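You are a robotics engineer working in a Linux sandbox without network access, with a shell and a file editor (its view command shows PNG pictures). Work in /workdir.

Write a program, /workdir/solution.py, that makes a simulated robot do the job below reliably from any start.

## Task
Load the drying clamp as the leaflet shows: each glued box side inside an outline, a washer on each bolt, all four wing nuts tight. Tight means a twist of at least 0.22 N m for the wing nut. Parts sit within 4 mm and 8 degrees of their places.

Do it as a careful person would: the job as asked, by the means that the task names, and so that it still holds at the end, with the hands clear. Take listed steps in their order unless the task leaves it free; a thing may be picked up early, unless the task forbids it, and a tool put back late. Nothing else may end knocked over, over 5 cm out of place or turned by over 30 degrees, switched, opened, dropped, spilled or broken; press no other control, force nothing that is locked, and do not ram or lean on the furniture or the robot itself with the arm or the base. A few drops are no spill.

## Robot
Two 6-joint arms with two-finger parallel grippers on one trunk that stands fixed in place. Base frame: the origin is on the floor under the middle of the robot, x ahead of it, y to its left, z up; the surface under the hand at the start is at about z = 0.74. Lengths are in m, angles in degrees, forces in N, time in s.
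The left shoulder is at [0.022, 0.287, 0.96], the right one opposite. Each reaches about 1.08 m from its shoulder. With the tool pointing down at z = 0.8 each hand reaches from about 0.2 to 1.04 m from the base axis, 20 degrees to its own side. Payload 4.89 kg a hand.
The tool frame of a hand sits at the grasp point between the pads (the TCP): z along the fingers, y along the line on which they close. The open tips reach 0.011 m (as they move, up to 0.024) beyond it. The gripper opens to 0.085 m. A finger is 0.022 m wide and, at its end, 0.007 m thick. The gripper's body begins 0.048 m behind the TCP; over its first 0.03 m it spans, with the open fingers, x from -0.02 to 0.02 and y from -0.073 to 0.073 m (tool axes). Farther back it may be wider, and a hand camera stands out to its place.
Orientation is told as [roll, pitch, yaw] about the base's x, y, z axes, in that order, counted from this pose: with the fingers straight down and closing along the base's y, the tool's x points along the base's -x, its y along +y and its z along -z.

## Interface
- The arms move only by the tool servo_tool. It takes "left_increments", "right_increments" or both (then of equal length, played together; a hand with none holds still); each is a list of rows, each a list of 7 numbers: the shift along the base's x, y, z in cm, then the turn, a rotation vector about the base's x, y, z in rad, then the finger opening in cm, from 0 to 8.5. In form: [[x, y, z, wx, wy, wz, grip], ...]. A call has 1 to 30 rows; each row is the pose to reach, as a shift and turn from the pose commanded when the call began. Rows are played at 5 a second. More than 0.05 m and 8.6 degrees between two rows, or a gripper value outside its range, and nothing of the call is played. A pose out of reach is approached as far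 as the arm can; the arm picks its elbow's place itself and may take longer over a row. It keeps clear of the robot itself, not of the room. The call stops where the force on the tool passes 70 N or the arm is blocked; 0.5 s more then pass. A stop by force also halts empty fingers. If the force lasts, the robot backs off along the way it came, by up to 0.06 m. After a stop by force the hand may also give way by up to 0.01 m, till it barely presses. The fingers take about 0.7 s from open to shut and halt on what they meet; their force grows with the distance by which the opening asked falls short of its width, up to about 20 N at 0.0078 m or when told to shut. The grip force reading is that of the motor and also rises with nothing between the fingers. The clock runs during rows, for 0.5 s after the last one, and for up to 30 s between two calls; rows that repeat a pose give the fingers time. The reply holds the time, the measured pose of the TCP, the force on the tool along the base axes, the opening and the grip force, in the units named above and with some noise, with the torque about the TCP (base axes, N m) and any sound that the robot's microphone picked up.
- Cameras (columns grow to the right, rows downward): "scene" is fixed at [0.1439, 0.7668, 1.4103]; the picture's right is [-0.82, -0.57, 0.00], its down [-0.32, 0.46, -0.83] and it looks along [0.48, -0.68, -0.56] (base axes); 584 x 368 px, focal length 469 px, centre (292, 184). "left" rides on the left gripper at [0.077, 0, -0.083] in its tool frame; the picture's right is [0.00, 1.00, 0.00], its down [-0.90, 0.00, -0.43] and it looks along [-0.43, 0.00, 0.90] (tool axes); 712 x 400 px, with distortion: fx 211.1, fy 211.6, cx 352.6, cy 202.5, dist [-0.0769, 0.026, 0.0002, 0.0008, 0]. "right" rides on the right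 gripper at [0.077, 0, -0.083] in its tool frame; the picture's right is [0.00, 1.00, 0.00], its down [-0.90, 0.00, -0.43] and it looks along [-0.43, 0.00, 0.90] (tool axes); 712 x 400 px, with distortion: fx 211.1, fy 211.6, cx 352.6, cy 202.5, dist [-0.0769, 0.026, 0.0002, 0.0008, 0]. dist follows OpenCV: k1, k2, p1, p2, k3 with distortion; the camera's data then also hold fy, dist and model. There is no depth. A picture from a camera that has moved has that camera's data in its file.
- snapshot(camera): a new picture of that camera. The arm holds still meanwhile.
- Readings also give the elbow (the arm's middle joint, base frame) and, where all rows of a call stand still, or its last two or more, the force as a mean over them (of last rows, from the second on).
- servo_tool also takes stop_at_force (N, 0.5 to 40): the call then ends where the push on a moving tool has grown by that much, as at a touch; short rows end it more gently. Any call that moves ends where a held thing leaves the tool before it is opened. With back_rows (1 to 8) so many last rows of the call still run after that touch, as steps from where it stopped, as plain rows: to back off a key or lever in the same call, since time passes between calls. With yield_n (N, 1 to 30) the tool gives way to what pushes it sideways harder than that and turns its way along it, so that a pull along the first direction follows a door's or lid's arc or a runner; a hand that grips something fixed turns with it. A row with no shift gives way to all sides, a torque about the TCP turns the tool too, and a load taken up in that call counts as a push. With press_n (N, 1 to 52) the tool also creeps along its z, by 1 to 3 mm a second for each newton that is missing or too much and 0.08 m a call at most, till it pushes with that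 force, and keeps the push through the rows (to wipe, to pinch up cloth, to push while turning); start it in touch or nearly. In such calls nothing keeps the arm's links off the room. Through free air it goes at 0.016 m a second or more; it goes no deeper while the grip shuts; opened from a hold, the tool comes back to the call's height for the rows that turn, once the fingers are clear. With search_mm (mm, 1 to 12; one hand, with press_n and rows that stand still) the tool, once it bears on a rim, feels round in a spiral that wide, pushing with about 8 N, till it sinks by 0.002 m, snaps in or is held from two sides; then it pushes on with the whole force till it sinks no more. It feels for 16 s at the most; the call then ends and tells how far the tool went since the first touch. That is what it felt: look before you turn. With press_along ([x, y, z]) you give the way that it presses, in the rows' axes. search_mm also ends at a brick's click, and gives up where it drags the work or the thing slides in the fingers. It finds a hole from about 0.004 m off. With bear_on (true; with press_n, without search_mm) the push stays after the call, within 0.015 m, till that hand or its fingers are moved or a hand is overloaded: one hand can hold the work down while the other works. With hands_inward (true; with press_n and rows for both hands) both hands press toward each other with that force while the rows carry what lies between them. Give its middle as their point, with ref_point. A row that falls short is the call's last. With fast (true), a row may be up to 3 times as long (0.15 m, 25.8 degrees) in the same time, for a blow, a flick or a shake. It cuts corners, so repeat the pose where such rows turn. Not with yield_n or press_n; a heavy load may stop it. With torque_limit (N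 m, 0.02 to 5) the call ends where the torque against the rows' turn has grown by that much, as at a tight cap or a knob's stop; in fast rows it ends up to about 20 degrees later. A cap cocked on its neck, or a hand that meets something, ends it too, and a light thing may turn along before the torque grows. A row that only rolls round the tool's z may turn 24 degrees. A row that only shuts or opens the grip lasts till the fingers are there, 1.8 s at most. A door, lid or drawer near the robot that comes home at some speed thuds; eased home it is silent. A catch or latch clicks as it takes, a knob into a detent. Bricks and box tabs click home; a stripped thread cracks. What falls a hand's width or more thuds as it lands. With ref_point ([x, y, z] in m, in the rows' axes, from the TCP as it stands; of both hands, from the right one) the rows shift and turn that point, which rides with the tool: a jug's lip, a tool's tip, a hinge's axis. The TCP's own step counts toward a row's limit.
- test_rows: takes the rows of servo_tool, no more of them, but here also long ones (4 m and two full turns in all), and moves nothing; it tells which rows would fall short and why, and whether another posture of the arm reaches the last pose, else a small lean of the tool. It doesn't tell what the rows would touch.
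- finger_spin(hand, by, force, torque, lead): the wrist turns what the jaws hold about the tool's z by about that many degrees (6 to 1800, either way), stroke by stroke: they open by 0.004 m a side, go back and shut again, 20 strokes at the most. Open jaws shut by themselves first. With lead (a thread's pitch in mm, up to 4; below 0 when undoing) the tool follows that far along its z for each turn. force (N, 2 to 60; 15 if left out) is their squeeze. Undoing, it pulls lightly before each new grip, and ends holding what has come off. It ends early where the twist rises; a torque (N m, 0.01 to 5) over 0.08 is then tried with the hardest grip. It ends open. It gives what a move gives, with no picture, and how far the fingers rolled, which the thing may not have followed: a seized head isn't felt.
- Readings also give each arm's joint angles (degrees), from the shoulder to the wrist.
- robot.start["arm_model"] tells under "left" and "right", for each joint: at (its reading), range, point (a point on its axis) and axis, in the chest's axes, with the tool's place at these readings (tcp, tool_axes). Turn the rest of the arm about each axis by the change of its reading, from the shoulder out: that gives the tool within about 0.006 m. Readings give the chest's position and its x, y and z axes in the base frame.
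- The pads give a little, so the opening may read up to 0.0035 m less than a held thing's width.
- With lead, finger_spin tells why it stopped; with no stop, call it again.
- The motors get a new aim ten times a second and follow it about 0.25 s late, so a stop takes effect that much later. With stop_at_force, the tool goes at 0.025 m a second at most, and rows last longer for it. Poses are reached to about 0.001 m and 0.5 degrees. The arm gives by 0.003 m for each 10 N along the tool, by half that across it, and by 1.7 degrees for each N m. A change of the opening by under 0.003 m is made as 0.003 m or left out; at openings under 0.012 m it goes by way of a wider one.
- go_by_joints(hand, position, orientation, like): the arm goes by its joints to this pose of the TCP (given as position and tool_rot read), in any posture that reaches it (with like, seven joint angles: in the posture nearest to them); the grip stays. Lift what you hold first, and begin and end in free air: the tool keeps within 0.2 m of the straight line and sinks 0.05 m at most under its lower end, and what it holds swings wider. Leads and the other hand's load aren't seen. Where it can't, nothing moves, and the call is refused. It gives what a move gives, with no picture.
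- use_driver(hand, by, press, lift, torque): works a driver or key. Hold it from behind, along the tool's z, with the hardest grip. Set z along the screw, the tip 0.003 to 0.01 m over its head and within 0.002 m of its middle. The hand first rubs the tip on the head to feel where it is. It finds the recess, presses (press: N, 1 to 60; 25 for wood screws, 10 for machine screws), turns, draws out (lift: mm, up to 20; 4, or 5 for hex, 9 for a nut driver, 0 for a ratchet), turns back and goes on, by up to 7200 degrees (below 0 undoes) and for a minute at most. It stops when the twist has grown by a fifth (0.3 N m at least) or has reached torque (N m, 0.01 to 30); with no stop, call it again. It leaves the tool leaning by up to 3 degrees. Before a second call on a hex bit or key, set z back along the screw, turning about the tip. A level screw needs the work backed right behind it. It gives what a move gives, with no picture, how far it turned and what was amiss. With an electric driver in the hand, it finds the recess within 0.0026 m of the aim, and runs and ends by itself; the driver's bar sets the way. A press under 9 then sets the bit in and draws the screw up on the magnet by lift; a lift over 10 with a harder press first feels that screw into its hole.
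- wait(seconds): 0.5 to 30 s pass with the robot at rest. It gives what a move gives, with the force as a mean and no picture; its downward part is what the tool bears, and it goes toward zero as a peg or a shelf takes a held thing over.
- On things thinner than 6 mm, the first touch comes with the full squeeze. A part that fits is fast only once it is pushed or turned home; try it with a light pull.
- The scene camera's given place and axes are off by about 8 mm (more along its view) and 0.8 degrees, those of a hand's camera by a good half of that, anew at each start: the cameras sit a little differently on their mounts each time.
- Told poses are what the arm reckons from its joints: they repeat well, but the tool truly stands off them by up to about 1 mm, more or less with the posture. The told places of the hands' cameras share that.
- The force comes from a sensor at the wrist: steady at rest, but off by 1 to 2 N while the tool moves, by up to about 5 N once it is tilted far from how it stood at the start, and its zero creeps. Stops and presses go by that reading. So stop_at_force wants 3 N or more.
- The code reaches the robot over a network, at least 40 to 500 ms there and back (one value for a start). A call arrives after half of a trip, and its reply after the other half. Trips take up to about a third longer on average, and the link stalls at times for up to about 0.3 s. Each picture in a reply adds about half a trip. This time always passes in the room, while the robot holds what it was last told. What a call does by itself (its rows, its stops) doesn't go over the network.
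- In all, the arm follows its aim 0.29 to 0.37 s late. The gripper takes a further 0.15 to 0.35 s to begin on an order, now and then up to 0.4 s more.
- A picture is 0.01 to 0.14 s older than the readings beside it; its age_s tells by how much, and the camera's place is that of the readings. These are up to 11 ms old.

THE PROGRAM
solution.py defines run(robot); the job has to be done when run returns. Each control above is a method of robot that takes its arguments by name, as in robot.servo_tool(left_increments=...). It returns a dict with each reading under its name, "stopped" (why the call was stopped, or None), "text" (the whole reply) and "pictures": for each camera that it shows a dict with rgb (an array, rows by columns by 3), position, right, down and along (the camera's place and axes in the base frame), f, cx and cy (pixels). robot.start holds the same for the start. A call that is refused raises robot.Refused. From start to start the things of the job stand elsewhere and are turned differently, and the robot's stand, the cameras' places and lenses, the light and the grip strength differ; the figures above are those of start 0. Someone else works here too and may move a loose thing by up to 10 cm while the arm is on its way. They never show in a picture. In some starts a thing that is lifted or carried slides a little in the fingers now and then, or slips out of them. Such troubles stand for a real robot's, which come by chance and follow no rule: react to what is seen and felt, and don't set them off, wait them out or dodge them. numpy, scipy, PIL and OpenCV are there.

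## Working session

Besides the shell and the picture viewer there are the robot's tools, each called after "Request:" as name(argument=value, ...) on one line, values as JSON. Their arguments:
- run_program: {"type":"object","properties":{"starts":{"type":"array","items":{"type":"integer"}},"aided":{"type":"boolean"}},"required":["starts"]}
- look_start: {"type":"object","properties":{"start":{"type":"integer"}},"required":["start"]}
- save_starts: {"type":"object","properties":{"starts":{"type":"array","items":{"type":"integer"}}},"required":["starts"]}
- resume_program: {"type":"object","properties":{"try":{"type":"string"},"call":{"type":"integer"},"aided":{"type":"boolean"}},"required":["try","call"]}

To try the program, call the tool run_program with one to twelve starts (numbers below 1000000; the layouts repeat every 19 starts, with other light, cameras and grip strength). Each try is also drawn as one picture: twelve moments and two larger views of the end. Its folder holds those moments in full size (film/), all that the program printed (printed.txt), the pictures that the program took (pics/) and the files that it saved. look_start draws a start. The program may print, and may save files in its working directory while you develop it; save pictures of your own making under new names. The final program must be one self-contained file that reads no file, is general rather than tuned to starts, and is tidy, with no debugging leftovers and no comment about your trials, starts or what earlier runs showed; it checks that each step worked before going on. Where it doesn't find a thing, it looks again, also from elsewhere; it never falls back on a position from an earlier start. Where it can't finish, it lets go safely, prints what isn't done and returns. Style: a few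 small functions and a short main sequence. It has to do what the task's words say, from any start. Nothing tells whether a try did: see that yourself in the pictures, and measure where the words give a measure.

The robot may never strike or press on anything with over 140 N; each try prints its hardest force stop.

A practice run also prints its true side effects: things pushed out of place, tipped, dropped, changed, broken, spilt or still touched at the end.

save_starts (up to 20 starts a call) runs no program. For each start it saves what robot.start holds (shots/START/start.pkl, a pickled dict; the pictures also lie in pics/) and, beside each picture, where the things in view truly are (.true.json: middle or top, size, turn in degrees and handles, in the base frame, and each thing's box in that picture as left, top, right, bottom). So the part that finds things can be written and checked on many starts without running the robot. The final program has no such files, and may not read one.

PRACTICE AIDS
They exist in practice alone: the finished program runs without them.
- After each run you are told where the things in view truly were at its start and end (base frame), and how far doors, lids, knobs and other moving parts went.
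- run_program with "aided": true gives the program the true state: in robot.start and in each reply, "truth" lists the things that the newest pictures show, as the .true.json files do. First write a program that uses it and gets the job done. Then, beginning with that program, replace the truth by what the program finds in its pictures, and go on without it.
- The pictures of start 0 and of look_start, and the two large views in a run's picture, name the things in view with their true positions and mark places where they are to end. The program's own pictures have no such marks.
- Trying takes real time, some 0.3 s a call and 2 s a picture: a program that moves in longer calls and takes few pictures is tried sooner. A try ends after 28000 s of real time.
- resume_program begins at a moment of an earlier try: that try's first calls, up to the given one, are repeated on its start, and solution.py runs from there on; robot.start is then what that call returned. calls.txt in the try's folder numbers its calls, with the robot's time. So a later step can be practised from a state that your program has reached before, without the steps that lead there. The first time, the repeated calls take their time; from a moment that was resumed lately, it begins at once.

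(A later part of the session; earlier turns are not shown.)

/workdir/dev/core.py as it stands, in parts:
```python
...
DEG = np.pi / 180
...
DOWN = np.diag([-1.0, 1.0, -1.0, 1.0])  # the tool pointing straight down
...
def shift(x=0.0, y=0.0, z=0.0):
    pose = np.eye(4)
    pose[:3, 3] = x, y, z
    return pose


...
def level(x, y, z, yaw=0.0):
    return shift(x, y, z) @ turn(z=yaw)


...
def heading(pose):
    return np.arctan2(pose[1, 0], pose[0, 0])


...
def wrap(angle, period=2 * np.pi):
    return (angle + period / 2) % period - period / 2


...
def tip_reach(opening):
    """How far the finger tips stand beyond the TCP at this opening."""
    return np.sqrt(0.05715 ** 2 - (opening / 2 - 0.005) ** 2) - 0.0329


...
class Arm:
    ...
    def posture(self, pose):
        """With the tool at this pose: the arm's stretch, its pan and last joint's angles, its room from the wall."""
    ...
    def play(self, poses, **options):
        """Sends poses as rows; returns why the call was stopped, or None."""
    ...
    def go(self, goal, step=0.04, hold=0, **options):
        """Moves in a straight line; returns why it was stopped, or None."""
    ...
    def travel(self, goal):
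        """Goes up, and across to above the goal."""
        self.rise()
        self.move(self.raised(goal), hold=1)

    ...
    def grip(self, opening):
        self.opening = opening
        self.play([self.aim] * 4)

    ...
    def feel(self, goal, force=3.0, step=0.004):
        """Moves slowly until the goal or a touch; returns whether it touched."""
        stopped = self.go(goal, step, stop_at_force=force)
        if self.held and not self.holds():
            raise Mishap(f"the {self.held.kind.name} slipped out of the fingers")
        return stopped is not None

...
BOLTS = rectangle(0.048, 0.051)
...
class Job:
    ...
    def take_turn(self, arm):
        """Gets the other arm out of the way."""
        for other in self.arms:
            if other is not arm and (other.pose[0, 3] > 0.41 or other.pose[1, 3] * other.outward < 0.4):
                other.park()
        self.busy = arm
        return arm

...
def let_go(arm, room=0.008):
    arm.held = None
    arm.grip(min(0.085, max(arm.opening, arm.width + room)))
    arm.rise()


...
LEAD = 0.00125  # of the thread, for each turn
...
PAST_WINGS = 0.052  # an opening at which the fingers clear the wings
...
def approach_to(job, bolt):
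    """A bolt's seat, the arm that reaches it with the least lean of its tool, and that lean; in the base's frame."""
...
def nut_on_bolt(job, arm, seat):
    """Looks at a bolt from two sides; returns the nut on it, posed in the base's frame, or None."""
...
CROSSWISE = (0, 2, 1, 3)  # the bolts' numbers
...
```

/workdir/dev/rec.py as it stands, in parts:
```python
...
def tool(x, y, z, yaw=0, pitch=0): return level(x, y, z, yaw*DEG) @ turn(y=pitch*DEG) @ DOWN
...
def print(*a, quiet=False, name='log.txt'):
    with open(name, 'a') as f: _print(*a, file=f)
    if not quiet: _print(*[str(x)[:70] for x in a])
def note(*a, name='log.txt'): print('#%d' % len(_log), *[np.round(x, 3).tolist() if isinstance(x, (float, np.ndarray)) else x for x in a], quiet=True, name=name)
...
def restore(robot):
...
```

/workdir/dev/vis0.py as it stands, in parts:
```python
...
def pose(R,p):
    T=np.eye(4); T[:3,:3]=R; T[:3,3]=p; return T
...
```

```bash
cd /workdir; L=runs/025_start72; n=$(grep -n "tighten 0 make_snug" $L/log.txt | head -1 | cut -d: -f1); sed -n "$((n+119)),\$p" $L/log.txt | cut -c1-110 | sed 's/^#[0-9]* //; s/twist //' | head -150; grep -n "NUT_SHAPE" -B1 -A8 dev/p3_shapes.py | head -50
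```

```text
clamp 0.484 0.819 [0.1, 0.7] 0.2
0.07 2 0.02 4.3 [1.8, -0.2, 0.2]
0.18 2 0.02 4.3 [5.8, -2.8, 0.3]
0.21 2 0.02 4.3 [5.0, -2.1, 0.3]
0.22 2 0.02 4.7 [2.8, -3.5, 1.0]
0.25 4.0 0.02 4.7 [5.1, -2.2, 1.2]
0.22 2.5 0.02 5.1 [4.9, -3.0, 1.2]
0.24 4.0 0.02 5.1 [7.2, -4.9, 0.6]
0.22 3.0 0.02 5.1 [6.6, -4.9, 0.8]
0.22 4.0 0.02 5.5 [6.7, -4.9, 0.5]
0.13 4.0 0.02 5.1 [7.6, -4.2, 1.1]
   [call 873 stopped: stopped in row 3 (left hand): the held thing left the tool; the commanded pose is now th
Mishap: the fingers lost a wing nut on its bolt.
clamp 0.504 0.998 [0.7, 0.4] -0.5
on bolt? [0.44, 0.24, 0.25, 0.25, 0.25, 0.26, 0.23, 0.29, 0.43] [0.285, -1.249, -0.151] -15.486
tighten 0 make_tight
clamp 0.495 0.815 [0.0, 0.1] -0.1
0.14 2 0.02 3.9 [1.9, -2.8, 0.1]
0.15 2 0.02 4.3 [4.2, -1.9, 0.2]
0.18 2 0.02 4.3 [4.1, -2.7, 0.2]
0.23 2 0.02 4.3 [1.5, -3.3, 0.4]
0.22 3.5 0.02 4.7 [2.7, -3.8, 0.0]
0.25 4.0 0.02 5.1 [5.7, -3.6, 0.3]
0.24 2.5 0.02 5.1 [6.1, -5.2, 0.0]
0.23 3.0 0.02 5.5 [5.3, -4.5, 0.3]
0.2 3.5 0.02 5.5 [5.7, -4.4, 0.3]
0.13 5.0 0.02 5.5 [6.7, -5.4, 0.2]
   [call 895 stopped: stopped in row 3 (left hand): the held thing left the tool; the commanded pose is now th
Mishap: the fingers lost a wing nut on its bolt.
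clamp 0.503 0.998 [0.7, 0.4] -0.5
on bolt? [0.44, 0.21, 0.24, 0.26, 0.27, 0.28, 0.29, 0.42, 0.44] [0.146, -1.21, -0.473] 163.419
tighten 0 make_tight
clamp 0.475 0.814 [-0.1, 0.4] -0.1
0.18 2 0.02 3.9 [0.8, -0.2, -0.4]
0.16 2 0.02 4.3 [1.4, -1.4, -0.1]
0.26 2 0.02 4.3 [2.6, -2.8, 0.0]
0.24 2 0.02 4.3 [2.6, -3.6, -0.6]
0.26 3.0 0.02 4.7 [3.2, -4.3, -0.1]
0.25 2.0 0.02 4.7 [3.4, -4.1, 0.0]
0.25 2.5 0.02 5.1 [2.8, -3.8, -0.3]
0.22 2.5 0.02 5.1 [3.9, -4.0, 0.0]
0.25 4.0 0.02 5.5 [5.9, -3.2, 0.9]
0.18 2.5 0.02 5.5 [6.2, -4.7, 0.5]
0.14 6.0 0.02 5.9 [7.5, -4.9, 0.5]
   [call 918 stopped: stopped in row 3 (left hand): the held thing left the tool; the commanded pose is now th
Mishap: the fingers lost a wing nut on its bolt.
clamp 0.494 0.998 [1.3, 0.5] -0.6
on bolt? [0.42, 0.26, 0.26, 0.28, 0.26, 0.26, 0.27, 0.42, 0.43] [0.276, -1.344, 0.262] 162.246
tighten 0 make_tight
clamp 0.457 0.826 [-0.3, 0.1] -0.1
0.14 2 0.01 3.9 [3.7, 0.1, -0.4]
0.14 2 0.01 4.3 [1.2, -0.7, 0.4]
0.23 2 0.01 4.3 [5.2, -3.3, -0.2]
0.25 2 0.01 4.3 [2.6, -3.5, -0.2]
0.24 2.5 0.01 4.3 [2.3, -3.5, -0.3]
0.24 3.0 0.01 4.7 [5.4, -2.9, -0.2]
0.19 3.0 0.01 4.7 [2.7, -3.5, -0.6]
0.24 5.5 0.01 5.1 [6.6, -4.8, -0.3]
0.21 3.0 0.01 5.1 [5.6, -3.7, -0.1]
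0.13 4.5 0.01 5.5 [7.3, -5.6, -0.5]
   [call 940 stopped: stopped in row 3 (left hand): the held thing left the tool; the commanded pose is now th
Mishap: the fingers lost a wing nut on its bolt.
clamp 0.511 0.997 [1.1, 0.6] -0.6
on bolt? [0.46, 0.22, 0.27, 0.29, 0.29, 0.3, 0.3, 0.47, 0.47] [0.208, -1.309, 0.289] 161.445
tighten 0 make_tight
clamp 0.463 0.835 [0.1, 0.4] -0.1
0.05 2 0.03 3.9 [3.7, 0.1, -0.3]
0.13 2 0.03 4.3 [1.5, -1.1, 0.4]
0.18 2 0.03 4.3 [5.0, -2.3, -0.2]
0.16 2 0.03 4.3 [5.7, -3.4, 0.0]
0.22 6.0 0.03 4.7 [4.8, -2.6, 1.2]
0.22 4.0 0.03 5.1 [6.3, -3.6, -0.2]
0.22 4.0 0.03 5.1 [6.7, -5.2, 0.9]
0.21 4.0 0.03 5.5 [7.4, -5.9, 0.2]
0.11 4.5 0.03 5.1 [6.9, -3.6, 0.8]
   [call 961 stopped: stopped in row 3 (left hand): the held thing left the tool; the commanded pose is now th
Mishap: the fingers lost a wing nut on its bolt.
clamp 0.504 0.997 [0.8, 0.6] -0.7
on bolt? [0.4, 0.24, 0.25, 0.26, 0.26, 0.27, 0.27, 0.4, 0.4] [0.416, -1.39, 1.862] 160.562
tighten 0 make_tight
clamp 0.442 0.833 [-0.2, 0.2] -0.1
0.03 2 0.03 3.9 [1.9, -0.9, 0.1]
0.05 2 0.03 4.3 [1.1, -0.2, 0.2]
0.11 2 0.03 4.3 [4.9, -1.9, -0.2]
0.11 2 0.03 4.3 [3.0, -3.1, 0.0]
0.13 6.0 0.03 4.7 [5.4, -2.4, -0.6]
0.17 6.0 0.03 4.7 [7.2, -3.8, -0.1]
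0.07 6.0 0.03 4.7 [6.6, -4.8, -0.3]
   [call 980 stopped: stopped in row 3 (left hand): the held thing left the tool; the commanded pose is now th
Mishap: the fingers lost a wing nut on its bolt.
clamp 0.511 0.995 [1.2, 0.2] -0.6
on bolt? [0.4, 0.25, 0.25, 0.28, 0.26, 0.26, 0.26, 0.41, 0.41] [0.399, -1.263, 1.965] 160.589
tighten 0 make_tight
clamp 0.447 0.84 [-0.0, 0.1] -0.1
0.08 2 0.01 3.9 [3.5, 0.2, -0.4]
0.06 2 0.01 3.9 [2.8, 1.1, -0.6]
0.13 2 0.01 4.3 [4.8, -2.1, -0.7]
0.12 2 0.01 4.3 [4.5, -2.2, -0.3]
0.18 6.0 0.01 4.3 [7.1, -3.6, -0.3]
0.18 6.0 0.01 4.7 [7.6, -5.3, -0.6]
0.13 6.0 0.01 4.7 [8.4, -7.0, -0.5]
   [call 999 stopped: stopped in row 3 (left hand): the held thing left the tool; the commanded pose is now th
Mishap: the fingers lost a wing nut on its bolt.
clamp 0.486 0.994 [0.7, 0.5] -0.5
on bolt? [0.42, 0.23, 0.27, 0.27, 0.26, 0.32, 0.31, 0.44, 0.44] [0.412, -1.274, 1.428] 160.864
tighten 0 make_tight
clamp 0.461 0.831 [-0.1, 0.1] -0.1
0.03 2 0.01 3.9 [1.0, -1.0, -0.8]
0.09 2 0.01 3.9 [5.0, -2.1, -0.5]
0.13 2 0.01 4.3 [4.7, -2.4, -0.5]
0.15 2 0.01 4.3 [4.8, -2.5, -0.6]
0.22 6.0 0.01 4.7 [6.3, -5.7, -0.5]
0.23 4.0 0.01 4.7 [7.4, -5.9, -0.4]
0.16 3.5 0.01 4.7 [6.1, -3.3, 0.4]
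0.13 6.0 0.01 5.1 [8.6, -6.6, -0.3]
   [call 1019 stopped: stopped in row 3 (left hand): the held thing left the tool; the commanded pose is now t
Mishap: the fingers lost a wing nut on its bolt.
clamp 0.51 0.997 [0.8, 0.1] -0.4
on bolt? [0.43, 0.25, 0.27, 0.26, 0.26, 0.27, 0.3, 0.44, 0.44] [0.505, -1.053, 1.327] 160.406
tighten 0 make_tight
clamp 0.436 0.843 [0.1, 0.2] -0.1
0.08 2 0.0 3.9 [2.1, -2.8, -0.1]
0.11 2 0.0 4.3 [2.6, -2.6, -0.1]
0.13 2 0.0 4.3 [1.8, -2.7, 0.0]
0.13 2 0.0 4.3 [3.6, -2.2, -0.1]
0.23 6.0 0.0 4.7 [5.4, -4.8, 0.3]
0.23 3.5 0.0 4.7 [6.1, -4.7, 0.0]
0.21 3.5 0.0 4.7 [7.3, -5.8, 0.1]
0.2 4.5 0.0 5.1 [7.5, -6.1, 0.0]
0.14 5.0 0.0 4.7 [8.5, -5.4, 2.0]
   [call 1040 stopped: stopped in row 3 (left hand): the held thing left the tool; the commanded pose is now t
Mishap: the fingers lost a wing nut on its bolt.
clamp 0.51 0.995 [0.9, 0.5] -0.6
on bolt? [0.38, 0.28, 0.26, 0.27, 0.27, 0.27, 0.29, 0.41, 0.41] [0.333, -1.244, 0.906] 160.161
tighten 0 make_tight
clamp 0.45 0.841 [-0.3, 0.3] -0.2
0.05 2 0.02 3.9 [1.9, -0.9, 0.1]
0.1 2 0.02 4.3 [3.1, -3.6, -0.4]
0.16 2 0.02 4.3 [2.9, -3.6, -0.1]
0.18 2 0.02 4.3 [4.6, -2.5, -0.2]
0.2 6.0 0.02 4.7 [6.5, -4.6, -0.3]
0.22 5.0 0.02 5.1 [7.2, -5.3, -0.5]
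0.21 4.0 0.02 5.1 [8.1, -6.5, -0.4]
0.1 4.5 0.02 5.1 [7.5, -5.8, -0.7]
   [call 1060 stopped: stopped in row 3 (left hand): the held thing left the tool; the commanded pose is now t
Mishap: the fingers lost a wing nut on its bolt.
clamp 0.494 0.994 [0.9, 0.6] -0.5
on bolt? [0.43, 0.23, 0.24, 0.28, 0.28, 0.29, 0.27, 0.44, 0.44] [0.337, -1.44, 1.062] 159.493
tighten 0 make_tight
clamp 0.448 0.837 [0.2, -0.0] -0.2
136-RAIL_SHAPE = Shape([Prism(rectangle(0.004, 0.022), -0.008, 0)], 0.002)
137:NUT_SHAPE, LYING_NUT_SHAPE = nut_shape(np.eye(4)), nut_shape(LAID_DOWN)
138-
139-
```

```bash
cd /workdir; grep -n "^BOLTS\|^BOLT_LENGTH\|def nut_shape" -A0 dev/p*.py; grep -n "def nut_shape" -A9 dev/p3_shapes.py; grep -n "def tip_reach" -A5 dev/p*.py; cat > dev/t60.py <<'E'
import sys,re,glob
for run in sys.argv[1:]:
    rows=[];cur=None
    for l in open(f'/workdir/runs/{run}/log.txt'):
        m=re.search(r'tighten (\d) make_tight',l)
        if m: cur=[m.group(1),[],0,'',0]; rows.append(cur)
        m=re.search(r'twist (\S+) (\S+) \S+ (\S+) \[(\S+), (\S+), ',l)
        if m and cur: cur[1].append(float(m.group(1))); cur[2]+=float(m.group(2)); cur[4]=max(cur[4],(float(m.group(4))**2+float(m.group(5))**2)**.5)
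        if 'Mishap' in l and cur: cur[3]='!'
        if ' profile ' in l and 'follows' not in l: rows.append(['P'+l.split()[2],[float(x) for x in re.findall(r', (-?[\d.]+)\)',l)],0,'',0])
    print(run,' '.join(f"{b}{e}:{max(t[:3] or [0]):.2f}>{(t or [0])[-1]:.2f}/{a:.0f}/F{f:.0f}" for b,t,a,e,f in rows))
E
python3 dev/t60.py 025_start70 025_start71 025_start76 025_start74 025_start68 025_start73 025_start81 025_start83 025_start85 025_start86 025_start94
```

```text
dev/p3_shapes.py:111:BOLTS = rectangle(0.048, 0.051)
--
dev/p3_shapes.py:119:def nut_shape(pose):
119:def nut_shape(pose):
120-    wings = [Prism(WING, -0.0018, 0.0018, pose @ turn(z=yaw) @ turn(x=np.pi / 2)) for yaw in (np.pi / 2, -np.pi / 2)]
121-    return Shape([Prism(circle(0.0077), 0, 0.010, pose, [(circle(0.004), STEP)])] + wings, 0.002)
122-
123-
124-# The base's frame lies in its top face. Every other frame lies in the underside, x the way that the fingers close.
125-BASE_SHAPE = Shape([Prism(rectangle(0.0897, 0.0697), -BASE_HEIGHT, 0, marks=[(line, BRIGHT_LINE) for line in OUTLINES])]
126-                   + [Prism(circle(0.0039, *bolt), 0, BOLT_LENGTH) for bolt in BOLTS], 0.007)
127-LEAFLET_SHAPE = Shape([Prism(rectangle(0.15, 0.235, 0.15), -0.03, 0, turn(y=-60 * DEG))], 0.015)
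128-BOARD_SHAPE = Shape([Prism(rectangle(0.160, 0.140), 0, 0.006)], 0.015)
dev/p1_head.py:84:def tip_reach(opening):
dev/p1_head.py-85-    """How far the finger tips stand beyond the TCP at this opening."""
dev/p1_head.py-86-    return np.sqrt(0.05715 ** 2 - (opening / 2 - 0.005) ** 2) - 0.0329
dev/p1_head.py-87-
dev/p1_head.py-88-
025_start70 0:0.35>0.35/6/F2 2:0.07>0.36/152/F4 1!:0.04>0.12/142/F7 1!:0.12>0.19/26/F9 1!:0.23>0.13/31/F8 1!:0.29>0.12/30/F8 1!:0.14>0.09/28/F9 1!:0.16>0.09/30/F9 1!:0.19>0.13/32/F10 1!:0.27>0.11/30/F6 1!:0.25>0.11/30/F8 1!:0.10>0.11/26/F9 1!:0.08>0.17/24/F10 1:0.62>0.62/4/F4 3:0.09>0.37/56/F4 0:0.61>0.61/2/F5 2:0.07>0.35/57/F4 1!:0.27>0.19/22/F7 1!:0.29>0.08/27/F8 1!:0.29>0.19/26/F10 1:0.45>0.45/2/F3 3:0.31>0.31/6/F4 0:0.71>0.71/2/F3 2:0.42>0.42/2/F5 P0:0.37>0.37/0/F0 P2:0.38>0.38/0/F0 P1:-0.01>0.08/0/F0 P3:0.31>0.34/0/F0
025_start71 0:0.09>0.72/129/F5 2!:0.11>0.17/165/F6 2!:0.16>0.11/30/F9 2!:0.20>0.17/32/F7 2:0.30>0.30/2/F0 1:0.02>0.44/142/F4 3:0.05>0.77/147/F5 0:0.76>0.76/2/F4 2!:0.10>0.21/41/F7 2!:0.16>0.15/28/F10 2!:0.21>0.10/28/F7 2!:0.14>0.16/28/F9 2!:0.21>0.13/30/F8 2!:0.13>0.08/27/F10 2!:0.17>0.13/28/F9 2!:0.14>0.19/28/F9 2!:0.30>0.12/26/F8 2!:0.15>0.08/26/F9 2:0.18>0.36/8/F2 1:0.68>0.68/2/F5 3:0.84>0.84/2/F3 0:0.81>0.81/2/F4 P0:0.43>0.43/0/F0 P2:0.06>0.10/0/F0 P1:0.52>0.52/0/F0 P3:0.39>0.39/0/F0
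025_start76 0:0.23>0.37/24/F4 2:0.06>0.37/114/F3 1:0.07>0.36/46/F3 3:0.03>0.38/81/F3 0:0.38>0.38/2/F1 2:0.24>0.36/18/F1 1!:0.27>0.12/32/F7 1!:0.20>0.13/34/F11 1:0.34>0.34/2/F1 3:0.36>0.36/2/F0 0:0.39>0.39/2/F3 2!:0.24>0.21/28/F8 2!:0.19>0.17/36/F10 2!:0.25>0.14/40/F13 2:0.38>0.38/4/F0 1:0.39>0.39/2/F0 3:0.36>0.36/2/F3 0:0.39>0.39/2/F4 P0:0.39>0.39/0/F0 P2:0.39>0.39/0/F0 P1:0.27>0.15/0/F0 P3:0.37>0.37/0/F0
025_start74 0:0.17>0.37/48/F5 2:0.09>0.41/94/F5 1:0.08>0.35/69/F6 3:0.04>0.36/105/F4 0!:0.25>0.11/48/F9 0!:0.17>0.14/35/F9 0!:0.27>0.09/30/F9 0!:0.14>0.15/32/F10 0:0.36>0.36/4/F1 2:0.40>0.40/2/F4 1:0.35>0.35/2/F0 3:0.27>0.37/22/F4 0:0.34>0.34/2/F0 2:0.46>0.46/2/F4 1:0.37>0.37/2/F0 P0:0.34>0.34/0/F0 P2:0.39>0.39/0/F0 P1:0.36>0.37/0/F0 P3:0.37>0.37/0/F0
025_start68 0:0.32>0.32/6/F1 2:0.06>0.37/134/F4 1:0.04>0.36/106/F5 3:0.12>0.44/40/F3 0:0.56>0.56/2/F3 2:0.24>0.39/26/F3 1:0.41>0.41/2/F3 3:0.38>0.38/2/F0 0:0.63>0.63/2/F5 P0:0.38>0.38/0/F0 P2:0.42>0.42/0/F0 P1:0.45>0.45/0/F0 P3:0.38>0.38/0/F0
025_start73 0!:0.11>0.16/107/F8 0:0.32>0.32/4/F4 2:0.10>0.60/83/F4 1:0.04>0.48/136/F5 3:0.06>0.37/130/F3 0:0.12>0.57/52/F5 2:0.64>0.64/2/F4 1:0.56>0.56/2/F4 3:0.30>0.30/2/F4 P0:0.56>0.56/0/F0 P2:0.49>0.49/0/F0 P1:0.39>0.39/0/F0 P3:0.34>0.36/0/F0
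025_start81 0:0.41>0.41/2/F1 2:0.06>0.36/114/F3 1:0.04>0.36/104/F4 3:0.17>0.37/30/F5 0:0.49>0.49/2/F1 2:0.11>0.37/50/F3 1:0.26>0.36/20/F1 3:0.44>0.44/2/F4 0:0.69>0.69/2/F3 2!:0.31>0.31/2/F1 P0:0.51>0.51/0/F0 P2:0.33>0.35/0/F0 P1:0.38>0.38/0/F0 P3:0.51>0.51/0/F0
025_start83 0:0.07>0.37/108/F5 2:0.11>0.36/174/F5 1:0.03>0.79/136/F1 3:0.04>0.61/132/F3 0:0.29>0.36/10/F4 2:0.51>0.51/4/F0 1:0.80>0.80/2/F3 3:0.72>0.72/2/F1 P0:0.37>0.37/0/F0 P2:0.44>0.44/0/F0 P1:0.43>0.43/0/F0 P3:0.76>0.76/0/F0
025_start85 0:0.21>0.36/28/F5 2:0.06>0.43/130/F4 1:0.19>0.39/28/F3 3:0.04>0.39/134/F4 0:0.57>0.57/2/F1 2:0.33>0.33/2/F3 1:0.57>0.57/2/F1 P0:0.39>0.39/0/F0 P2:0.39>0.39/0/F0 P1:0.55>0.55/0/F0 P3:0.46>0.46/0/F0
025_start86 0:0.12>0.37/54/F1 2:0.13>0.36/104/F4 1:0.04>0.38/96/F4 3:0.02>0.36/88/F3 0:0.29>0.37/19/F2 2:0.18>0.74/24/F5 1:0.47>0.47/2/F1 3:0.32>0.32/6/F1 0:0.46>0.46/2/F2 P0:0.38>0.38/0/F0 P2:0.45>0.45/0/F0 P1:0.48>0.48/0/F0 P3:0.34>0.34/0/F0
025_start94 0:0.13>0.36/60/F4 2:0.09>0.40/135/F4 1:0.06>0.48/90/F2 3:0.03>0.38/124/F5 0:0.36>0.36/2/F0 2:0.49>0.49/2/F5 1:0.48>0.48/2/F2 P0:0.44>0.44/0/F0 P2:0.45>0.45/0/F0 P1:0.48>0.48/0/F0 P3:0.40>0.40/0/F0
```

```bash
cd /workdir; for s in 70 71 72 74 76; do echo $s $(grep "saved at" runs/025_start$s/log.txt | tail -7 | awk '{print $5"/"$8}' | tr '\n' ' '); done; cat dev/eR.py; cat dev/build.sh; sed -n 1,60p dev/p7_scene.py
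```

```text
70 437/0 480/1 522/2 586/3 653/4 694/4 1171/4
71 471/0 513/1 578/2 643/3 735/4 781/4 1308/4
72 418/0 447/0 490/1 554/2 620/3 684/4 727/4
74 493/0 537/1 579/2 667/3 746/4 791/4 1066/4
76 437/0 481/1 546/2 614/3 729/4 772/4 1067/4

def load_clamp(job):
    job.__dict__.update(restore(job.arms[0].robot._r).__dict__)
    rest(job)
#!/bin/bash
# usage: build.sh [extra files appended]
cd /workdir/dev; cat p[0-9a]_*.py > core.py; cat core.py "$@" > ../solution.py; python3 -m py_compile ../solution.py


# ---------------------------------------------------------------- keeping track of the table

ANY_NUT = (NUT, LYING_NUT)
PARTS_LIST = {(CAUL,): 3, (BATTEN,): 2, (SIDE,): 6, (WASHER,): 4, ANY_NUT: 4}
SURVEY_SPOTS = [(-0.24, 0.30), (-0.15, 0.16), (-0.06, 0.34), (0.03, 0.18), (0.12, 0.32)]  # from the clamp, outward
BARE_SPOTS = list(product((0.20, 0.12, 0.28, 0.04), (-0.26, -0.22, -0.30)))  # outward and ahead from the clamp
ON_TABLE = np.array([0.002, 0.002, 1e-5, 1e-5, 1e-5, 0.02])  # how far the clamp's pose may be off
TABLE_AS_SEEN = TABLE + np.arange(-0.016, 0.017, 0.008)  # where a camera may show it before it is measured
CALIBRATION_VIEWS = [(-135, 0.05), (-45, -0.05), (45, 0.05), (135, -0.05)]  # yaw, and how far the base is off centre


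class Job:
    """The two arms and what is known of the things on the table."""

    def __init__(self, robot):
        self.arms = [Arm(robot, "left"), Arm(robot, "right")]
        self.leaflet, self.boards, self.loose = None, [], []
        self.stack = []  # the parts loaded so far, posed in the base's frame
        self.nuts = {}  # likewise the nuts that are known to be on their bolts, by the bolt's number
        self.twists = {}  # of the nuts that have been found tight since any nut was last turned on
        self.misses = []  # the tool's poses at which a pick has failed
        self.surveys = self.vain_searches = 0
        self.shaken = False  # whether a part has fallen since the stack was last looked at
        self.busy, self.wanted = self.arms[0], None  # the arm at work, and the kinds of part it went for last

    def take_turn(self, arm):
        """Gets the other arm out of the way."""
        for other in self.arms:
            if other is not arm and (other.pose[0, 3] > 0.41 or other.pose[1, 3] * other.outward < 0.4):
                other.park()
        self.busy = arm
        return arm

    def nearer_arm(self, point):
        return self.arms[int(point[1] < self.arms[0].clamp[1, 3] - 0.03)]

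    def table(self, arm):
        """The table's height as the arm's camera sees it."""
        return arm.clamp[2, 3] - BASE_HEIGHT

    def move_clamp(self, arm, pose):
        """Takes the clamp's pose as this arm has seen it, and passes the change on to the other arm."""
        change = pose @ np.linalg.inv(arm.clamp)
        for each in [each for each in self.arms if distance(each.clamp, arm.clamp) < 0.007]:
            each.clamp = change @ each.clamp

    def loaded(self):
        return self.stack + list(self.nuts.values())

    def lacks(self, kinds):
        """Whether a part of these kinds is not accounted for."""
        return sum(part.kind in kinds for part in self.loose + self.loaded()) < PARTS_LIST[kinds]

    def in_turn(self, kinds):
        """The loose parts of these kinds that may be taken now: any that lie on or against the clamp come first."""
        parts = [part for part in self.loose if part.kind in kinds]
        return [part for part in parts if self.on_clamp(part)] or parts
```

```bash
cd /workdir/dev; cat > eR.py <<'E'

def load_clamp(job):
    job.__dict__.update(restore(job.arms[0].robot._r).__dict__)
    rest(job)
E
cat > eT.py <<'E'

def tip_grip(arm, nut, lean):
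    tools = [arm.clamp @ shift(*nut.pose[:3, 3]) @ lean @ level(0, 0, 0.007 + tip_reach(0.039), heading(nut.pose) + yaw) @ DOWN
             for yaw in (0, np.pi)]
    return min(tools, key=lambda tool: abs(wrap(arm.posture(tool).roll - 35 * DEG)))
def rest(job):
    for bolt in CROSSWISE:
        seat, arm, lean = approach_to(job, bolt)
        nut = job.nuts[bolt]
        tracked = nut.pose[:3, 3].copy()
        nut.pose[:2, 3] = BOLTS[bolt]
        tool, arm.opening = tip_grip(arm, nut, lean), PAST_WINGS
        job.take_turn(arm).travel(tool)
        arm.feel(tool, 5)
        arm.play([arm.aim] * 3)
        f0, t0 = arm.force, arm.torque
        arm.grip(0.0)
        y = tool[:3, 1]
        note('bolt', bolt, arm.side, 'width', arm.width * 1e3, 'force', tool[:3, :3].T @ (arm.force - f0), 'torque', (arm.torque - t0)[2], 'tracked along y', y @ arm.clamp[:3, :3] @ (tracked - nut.pose[:3, 3]) * 1e3)
        ends = []
        for way in (1, -1):
            arm.go(tool @ shift(y=0.005 * way), 0.0005, stop_at_force=3)
            ends.append(y @ (arm.pose - tool)[:3, 3])
            note('probe', ends[-1] * 1e3, tool[:3, :3].T @ (arm.force - f0), arm.width * 1e3)
        arm.play([tool @ shift(y=np.mean(ends))] * 3)
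        note('centre', np.mean(ends) * 1e3, tool[:3, :3].T @ (arm.force - f0))
        total, step = 0, 3
        for k in range(26):
            arm.play([arm.aim @ level(0, 0, step * DEG * LEAD / (2 * np.pi), step * DEG)] * 3)
            total += step
            twist = (arm.torque - t0)[2]
            note('tips', total, twist, arm.width * 1e3, arm.pose[:3, :3].T @ (arm.force - f0))
            if twist > 0.5 or arm.width < 0.034: break
            step = float(np.clip(50 * (0.3 - twist), 3, 8))
        arm.robot.wait(seconds=2); arm.play([arm.aim] * 3)
        note('after 2 s', (arm.torque - t0)[2])
        let_go(arm, 0.013)
        seen = nut_on_bolt(job, arm, seat)
        note('heading was', heading(nut.pose) / DEG % 180, 'less turn', (heading(nut.pose) / DEG - total) % 180, 'seen', heading(seen.pose) / DEG % 180)
E
./build.sh rec.py ../runs/025_start72/state_727.py eT.py eR.py
```

```text
(no output)
```

Request:
resume_program(try="025_start72", call=727)

```text
start 72: the program ran to its end; ended at 1916 s after 121 calls; force stops 0; side effects: none; picture: runs/026_start72/film.png
truly, at the start (base frame, m): drying clamp base middle [0.751, 0.018, 0.788], turned 175.0 degrees; glued box side middle [0.698, -0.169, 0.752], turned -118.0 degrees; glued box side middle [0.593, -0.15, 0.752], turned 125.0 degrees; white caul middle [0.851, 0.405, 0.754], turned -47.0 degrees; glued box side middle [0.701, -0.278, 0.752], turned -90.0 degrees; glued box side middle [0.606, -0.278, 0.752], turned -90.0 degrees; white caul middle [0.601, 0.366, 0.754], turned -145.0 degrees; glued box side middle [0.701, -0.366, 0.752], turned -90.0 degrees; glued box side middle [0.55, -0.402, 0.75], turned 7.0 degrees; white caul middle [0.821, -0.22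, 0.754], turned -90.0 degrees; beech batten middle [0.813, 0.22, 0.755], turned -90.0 degrees; beech batten middle [0.813, 0.164, 0.755], turned -90.0 degrees; washer middle [0.798, -0.34, 0.755], turned -90.0 degrees; washer middle [0.798, -0.392, 0.755], turned -90.0 degrees; washer middle [0.853, -0.34, 0.755], turned -90.0 degrees; washer middle [0.853, -0.392, 0.755], turned -90.0 degrees
truly, at the end (base frame, m): drying clamp base middle [0.749, 0.018, 0.788], turned 175.0 degrees; glued box side middle [0.703, 0.022, 0.795], turned -5.0 degrees; white caul middle [0.749, 0.018, 0.792], turned 175.0 degrees; glued box side middle [0.701, 0.022, 0.76], turned -5.0 degrees; white caul middle [0.75, 0.017, 0.81], turned 175.0 degrees; glued box side middle [0.702, 0.022, 0.778], turned -6.0 degrees; white caul middle [0.75, 0.018, 0.774], turned -5.0 degrees; beech batten middle [0.702, 0.022, 0.816], turned 174.0 degrees; beech batten middle [0.798, 0.013, 0.817], turned 175.0 degrees; washer middle [0.793, -0.037, 0.827], turned -15.0 degrees; washer middle [0.698, -0.029, 0.826], turned -16.0 degrees; washer middle [0.802, 0.064, 0.827], turned -17.0 degrees; washer middle [0.707, 0.073, 0.826], turned -15.0 degrees; wing nut middle [0.697, -0.029, 0.838], turned 110.0 degrees; wing nut middle [0.793, -0.037, 0.838], turned 68.0 degrees; wing nut middle [0.802, 0.064, 0.838], turned 79.0 degrees
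The clamp is loaded; its nuts bear  N m.
```

```bash
cd /workdir; cut -c1-130 runs/026_start72/log.txt | sed 's/^#[0-9]* //' | head -130
```

```text
bolt 0 left width 38.6 force [1.159, 4.354, -1.998] torque -0.04 tracked along y 1.373
probe 0.905 [-0.443, -0.62, -0.2] 38.6
probe 0.905 [0.128, 0.586, -0.2] 38.6
centre 0.905 [-0.249, 0.261, -2.7]
tips 3 0.17 38.6 [-0.126, 0.336, -2.9]
tips 9.5 0.15 38.6 [0.416, 0.795, -2.703]
tips 17.0 0.02 38.2 [0.723, 1.302, -2.606]
tips 25.0 -0.14 36.7 [2.799, 2.129, -0.404]
tips 33.0 0.04 16.0 [3.836, 1.368, -1.798]
after 2 s -0.02
clamp 0.481 0.993 [0.5, 0.3] 0.8
on bolt? [0.29, 0.49, 0.49, 0.27, 0.27, 0.2, 0.22, 0.27, 0.27] [0.139, -0.965, -0.469] 24.972
heading was 172.704 less turn 139.704 seen 24.972
bolt 2 left width 38.6 force [-1.408, 4.898, 0.698] torque -0.04 tracked along y 1.892
probe 1.882 [0.19, -0.117, 0.5] 38.6
probe 1.882 [-0.011, 0.583, 0.5] 38.6
centre 1.882 [-0.212, 0.339, 0.5]
tips 3 0.03 38.6 [-0.283, 0.301, 0.299]
tips 11.0 0.0 38.6 [-0.201, 0.244, -0.101]
tips 19.0 0.03 38.6 [-0.018, 0.51, 0.499]
tips 27.0 0.03 38.6 [-0.027, 0.3, 0.599]
tips 35.0 0.04 38.6 [0.284, -0.315, 0.101]
tips 43.0 0.04 38.6 [-0.08, 0.117, 0.1]
tips 51.0 0.07 38.6 [0.065, 0.189, 0.1]
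tips 59.0 0.07 38.6 [0.134, 0.045, 0.4]
tips 67.0 0.07 38.6 [-0.165, 0.115, 0.3]
tips 75.0 0.06 38.6 [0.062, 0.214, -0.2]
tips 83.0 0.06 38.6 [-0.141, 0.014, 0.3]
tips 91.0 0.06 38.6 [0.223, 0.018, 0.2]
tips 99.0 0.07 38.6 [-0.119, 0.276, 0.2]
tips 107.0 0.08 38.6 [-0.026, 0.097, 0.2]
tips 115.0 0.12 38.6 [-0.013, 0.099, 0.1]
tips 123.0 0.11 38.6 [0.301, 0.096, -0.1]
tips 131.0 0.15 38.6 [-0.168, 0.228, 0.2]
tips 138.5 0.22 38.6 [-0.828, -3.605, 0.236]
tips 142.5 0.11 38.6 [2.221, -4.633, 0.333]
tips 150.5 0.07 38.6 [-0.462, -6.232, 0.268]
tips 158.5 0.08 38.6 [0.173, -9.847, 0.089]
tips 166.5 0.07 38.6 [0.25, -9.962, 0.309]
tips 174.5 0.0 38.6 [0.979, -13.193, 0.101]
tips 182.5 0.01 38.6 [1.139, -12.91, 0.518]
tips 190.5 -0.04 38.6 [3.795, -13.933, 0.458]
tips 198.5 -0.06 38.6 [4.054, -13.68, 0.551]
after 2 s -0.06
clamp 0.514 0.563 [-1.0, 1.3] -0.9
on bolt? [0.47, 0.47, 0.29, 0.26, 0.26, 0.27, 0.32, 0.33, 0.48] [0.522, -0.91, 0.421] 174.469
heading was 126.243 less turn 107.743 seen 174.469
bolt 1 left width 38.6 force [0.889, 3.184, -0.098] torque -0.05 tracked along y 1.646
probe 1.388 [0.215, -0.603, -0.4] 38.6
probe 1.388 [0.156, -0.16, -0.2] 38.6
centre 1.388 [0.311, -0.635, -2.8]
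tips 3 0.04 38.6 [2.417, 1.708, -3.407]
tips 11.0 0.06 38.6 [3.258, 1.239, -2.896]
tips 19.0 0.1 38.6 [2.917, 1.146, -3.404]
tips 27.0 0.13 38.6 [2.556, 0.374, -2.798]
tips 35.0 0.15 38.6 [0.224, 0.026, -2.2]
tips 42.5 0.08 38.6 [0.092, 0.036, -2.2]
tips 50.5 -0.03 37.8 [0.211, 0.291, -0.202]
tips 58.5 -0.2 35.9 [-0.057, -0.214, 0.401]
   [call 804 stopped: stopped in row 3 (left hand): the held thing left the tool; the commanded pose is now the measured one]
tips 66.5 -0.01 15.6 [1.082, 0.284, 0.5]
after 2 s -0.03
clamp 0.467 0.827 [0.0, 0.0] -0.1
on bolt? [0.47, 0.27, 0.27, 0.26, 0.25, 0.26, 0.31, 0.33, 0.46] [0.998, -1.17, 3.766] -16.634
heading was 166.069 less turn 99.569 seen 163.366
bolt 3 left width 38.6 force [-0.941, 2.704, 0.199] torque -0.03 tracked along y 1.342
probe 1.501 [0.278, -0.288, 0.1] 38.6
probe 1.501 [0.147, 0.28, -0.2] 38.6
centre 1.501 [0.215, 0.067, -2.3]
tips 3 0.04 38.6 [-0.183, 0.371, -2.2]
tips 11.0 0.03 38.6 [0.227, 0.025, -2.5]
tips 19.0 0.03 38.6 [0.452, -0.012, -2.599]
tips 27.0 0.01 38.6 [0.22, -0.037, -2.6]
tips 35.0 0.01 38.6 [-0.136, -0.426, -2.9]
tips 43.0 0.03 38.6 [0.205, -0.296, -2.9]
tips 51.0 0.02 38.6 [0.335, 0.26, -2.6]
tips 59.0 0.03 38.6 [-0.051, -0.193, -2.7]
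tips 67.0 0.05 38.6 [0.053, -0.131, -2.5]
tips 75.0 0.09 38.6 [-0.017, -0.218, -2.7]
tips 83.0 0.08 38.6 [0.208, 0.088, -2.6]
tips 91.0 0.14 38.6 [0.128, -0.576, -3.199]
tips 99.0 0.12 38.6 [-0.069, -0.418, -2.3]
tips 107.0 0.11 38.6 [-0.353, -0.407, -0.3]
tips 115.0 -0.03 37.8 [-0.345, -0.225, -0.6]
tips 123.0 -0.17 36.3 [0.533, 0.407, 0.1]
tips 131.0 -0.02 15.6 [-0.329, 0.585, -0.002]
after 2 s -0.04
clamp 0.494 0.947 [-0.2, -0.2] 0.0
on bolt? [0.21, 0.24, 0.24, 0.39, 0.39, 0.22, 0.24, 0.26, 0.23] [0.391, -0.693, -1.593] 70.715
heading was 139.201 less turn 8.201 seen 70.715
The clamp is loaded; its nuts bear  N m.
```

```bash
cd /workdir; python3 dev/t60.py $(ls runs | grep ^021_) | cut -c1-330; grep -h "on bolt?" runs/025_start{68,70,71,73,81,83,85,86,94}/log.txt | awk -F'] ' '{print $2}' | tail -0; for s in 68 70 71 73 74 76 81 83 85 86 94; do echo $s $(grep -h "tracked" runs/025_start$s/log.txt | head -0) $(awk '/make_snug/{f=1} /saved at/{f=0} f&&/stroke True/{print $6,$7}' runs/025_start$s/log.txt | tr -d '[,' | awk '{x=$1-($1>0?48:-48); y=$2-($2>0?51:-51); printf "(%.1f %.1f) ",x,y}'); done
```

```text
021_start61 0:0.14>0.42/66/F4 2:0.08>0.48/122/F1 1:0.04>0.47/132/F2 3:0.11>0.37/71/F2 0:0.38>0.38/2/F0 2:0.49>0.49/2/F3 1:0.49>0.49/2/F1 P0:0.41>0.41/0/F0 P2:0.49>0.49/0/F0 P1:0.49>0.49/0/F0 P3:0.37>0.37/0/F0
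021_start62 
021_start63 0:0.09>0.82/124/F3 2:0.15>0.41/134/F4 1:0.02>0.61/146/F4 3:0.05>0.36/141/F3 0:0.87>0.87/2/F3 2:0.66>0.66/2/F2 1:0.75>0.75/2/F5 P0:0.40>0.40/0/F0 P2:0.46>0.46/0/F0 P1:0.54>0.54/0/F0 P3:0.76>0.76/0/F0
021_start64 0:0.08>0.37/104/F4 2:0.10>0.36/154/F3 1:0.04>0.47/136/F5 3:0.06>0.36/135/F4 0:0.24>0.37/25/F3 2:0.56>0.56/4/F2 1:0.74>0.74/2/F2 3:0.32>0.32/4/F2 P0:0.43>0.43/0/F0 P2:0.36>0.36/0/F0 P1:0.42>0.42/0/F0 P3:0.32>0.33/0/F0
021_start65 0:0.10>0.35/73/F4 2:0.09>0.36/124/F2 1:0.06>0.38/67/F6 3:0.04>0.35/118/F4 0:0.31>0.31/4/F1 2:0.19>0.36/28/F3 1:0.37>0.37/2/F3 3:0.26>0.36/14/F3 0:0.35>0.35/2/F1 2:0.36>0.36/2/F3 1:0.39>0.39/2/F1 P0:0.37>0.37/0/F0 P2:0.35>0.36/0/F0 P1:0.34>0.37/0/F0 P3:0.35>0.36/0/F0
021_start66 0:0.20>0.37/30/F2 2:0.10>0.39/101/F3 1:0.17>0.36/25/F4 3:0.03>0.40/120/F5 0!:0.00>0.00/0/F0 0:0.40>0.40/2/F7 2:0.35>0.35/6/F3 1!:0.27>0.23/36/F12 1:0.36>0.36/2/F1 P0:0.47>0.47/0/F0 P2:0.15>0.10/0/F0 P1:0.51>0.51/0/F0 P3:0.33>0.38/0/F0
021_start67 
021_start69 0:0.11>0.40/69/F3 2:0.08>0.36/129/F6 1:0.04>0.35/104/F3 3:0.04>0.35/101/F5 0:0.28>0.39/8/F3 2:0.15>0.36/44/F3 1:0.42>0.42/2/F2 3:0.22>0.35/24/F2 0:0.43>0.43/2/F1 2:0.33>0.33/6/F3 1:0.51>0.51/2/F2 P0:0.38>0.38/0/F0 P2:0.34>0.39/0/F0 P1:0.43>0.43/0/F0 P3:0.36>0.36/0/F0
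021_start75 0:0.14>0.36/82/F4 2:0.06>0.56/160/F5 1:0.04>0.41/112/F5 3:0.03>0.37/99/F8 0:0.50>0.50/2/F2 2:0.58>0.58/2/F1 1:0.59>0.59/2/F3 P0:0.50>0.50/0/F0 P2:0.37>0.37/0/F0 P1:0.59>0.59/0/F0 P3:0.36>0.37/0/F0
021_start77 0:0.34>0.34/4/F1 2:0.05>0.49/102/F4 1:0.05>0.35/101/F2 3:0.20>0.35/27/F1 0:0.45>0.45/2/F4 2:0.48>0.48/2/F0 1:0.40>0.40/2/F1 P0:0.47>0.47/0/F0 P2:0.49>0.49/0/F0 P1:0.43>0.43/0/F0 P3:0.42>0.42/0/F0
021_start78 0:0.35>0.35/4/F4 2:0.04>0.36/162/F4 1:0.04>0.36/104/F4 3:0.06>0.40/52/F3 0:0.56>0.56/2/F5 2:0.14>0.38/34/F2 1:0.37>0.37/2/F1 3:0.36>0.36/4/F2 0:0.56>0.56/2/F4 P0:0.60>0.60/0/F0 P2:0.37>0.37/0/F0 P1:0.52>0.52/0/F0 P3:0.31>0.31/0/F0
021_start79 0:0.31>0.31/6/F3 2:0.02>0.36/146/F3 1:0.09>0.38/64/F6 3:0.04>0.36/68/F3 0:0.53>0.53/2/F1 2:0.16>0.36/34/F3 1:0.38>0.38/2/F2 3:0.30>0.40/12/F2 0:0.68>0.68/2/F2 2:0.41>0.41/2/F2 1:0.44>0.44/2/F1 P0:0.67>0.67/0/F0 P2:0.37>0.37/0/F0 P1:0.37>0.37/0/F0 P3:0.44>0.44/0/F0
68 (0.6 0.5) (1.1 0.6) (1.2 0.9) (0.8 0.4)
70 (0.5 1.5) (0.1 1.9) (0.5 2.0) (0.4 1.0)
71 (0.6 -1.6) (0.8 -2.5) (0.8 -1.9) (0.8 -2.4)
73 (0.7 -0.5) (0.3 -0.8) (1.1 -0.9) (1.3 -1.3)
74 (0.5 -0.1) (0.7 -1.2) (0.6 -0.9) (0.9 -0.8)
76 (1.3 0.8) (0.9 0.8) (1.7 1.1) (2.0 0.9)
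81 (-1.4 0.5) (-1.2 0.6) (-0.8 0.4) (-0.1 0.4)
83 (0.1 1.9) (0.0 1.0) (0.3 0.8) (1.1 0.5)
85 (0.1 1.2) (0.3 1.4) (0.7 0.7) (1.5 1.2)
86 (-0.1 -0.5) (0.3 -1.1) (0.2 -1.3) (0.9 -1.6)
94 (-0.9 -1.7) (0.7 0.2) (1.1 -1.9) (0.8 -1.5)
```

```bash
cd /workdir/dev; cp -r ../dev ../dev_bak7; cat > t61.py <<'E'
import re,glob,collections
c=collections.Counter()
for f in glob.glob('/workdir/runs/02[15]_*/log.txt'):
    visits=[];
    for l in open(f):
        if re.search(r'tighten (\d) make_tight',l): visits.append([[],False])
        m=re.search(r'twist (\S+) (\S+) \S+ (\S+) \[(\S+), (\S+), ',l)
        if m and visits: visits[-1][0].append((float(m.group(1)),float(m.group(3))))
        if 'Mishap' in l and visits: visits[-1][1]=True
    for v,bad in visits:
        low=[w for t,w in v if t<0.3]
        if low: c[bad,max(low)]+=1
print(sorted(c.items()))
E
python3 t61.py; grep -n "^NUT =" p*.py; grep -n "job.nuts\|self.nuts" p*.py | cut -c1-150
```

```text
[((False, 3.9), 8), ((False, 4.0), 12), ((False, 4.1), 13), ((False, 4.2), 5), ((False, 4.3), 29), ((False, 4.4), 28), ((False, 4.5), 20), ((True, 4.7), 8), ((True, 4.8), 3), ((True, 5.1), 4), ((True, 5.2), 8), ((True, 5.3), 9), ((True, 5.5), 9), ((True, 5.6), 5), ((True, 5.9), 1), ((True, 6.0), 1), ((True, 6.1), 2), ((True, 6.4), 1)]
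p6_find.py:113:NUT = Kind("wing nut", NUT_SHAPE, 0.42, 12, 0.0012, 0.004, 0.0105, pitches=(0, 14, -14, 26, -26))
p7_scene.py:21:        self.nuts = {}  # likewise the nuts that are known to be on their bolts, by the bolt's number
p7_scene.py:50:        return self.stack + list(self.nuts.values())
p9_nuts.py:171:    job.nuts[bolt] = nut
p9_nuts.py:208:    nut = job.nuts.pop(bolt, None) or nut_on_bolt(job, arm, seat)
p9_nuts.py:213:    job.nuts[bolt] = nut
pa_main.py:93:        print(f"Not done: {failure}. Of 15 parts {len(job.stack)} are loaded; of 4 wing nuts {len(job.nuts)} are on,"
```

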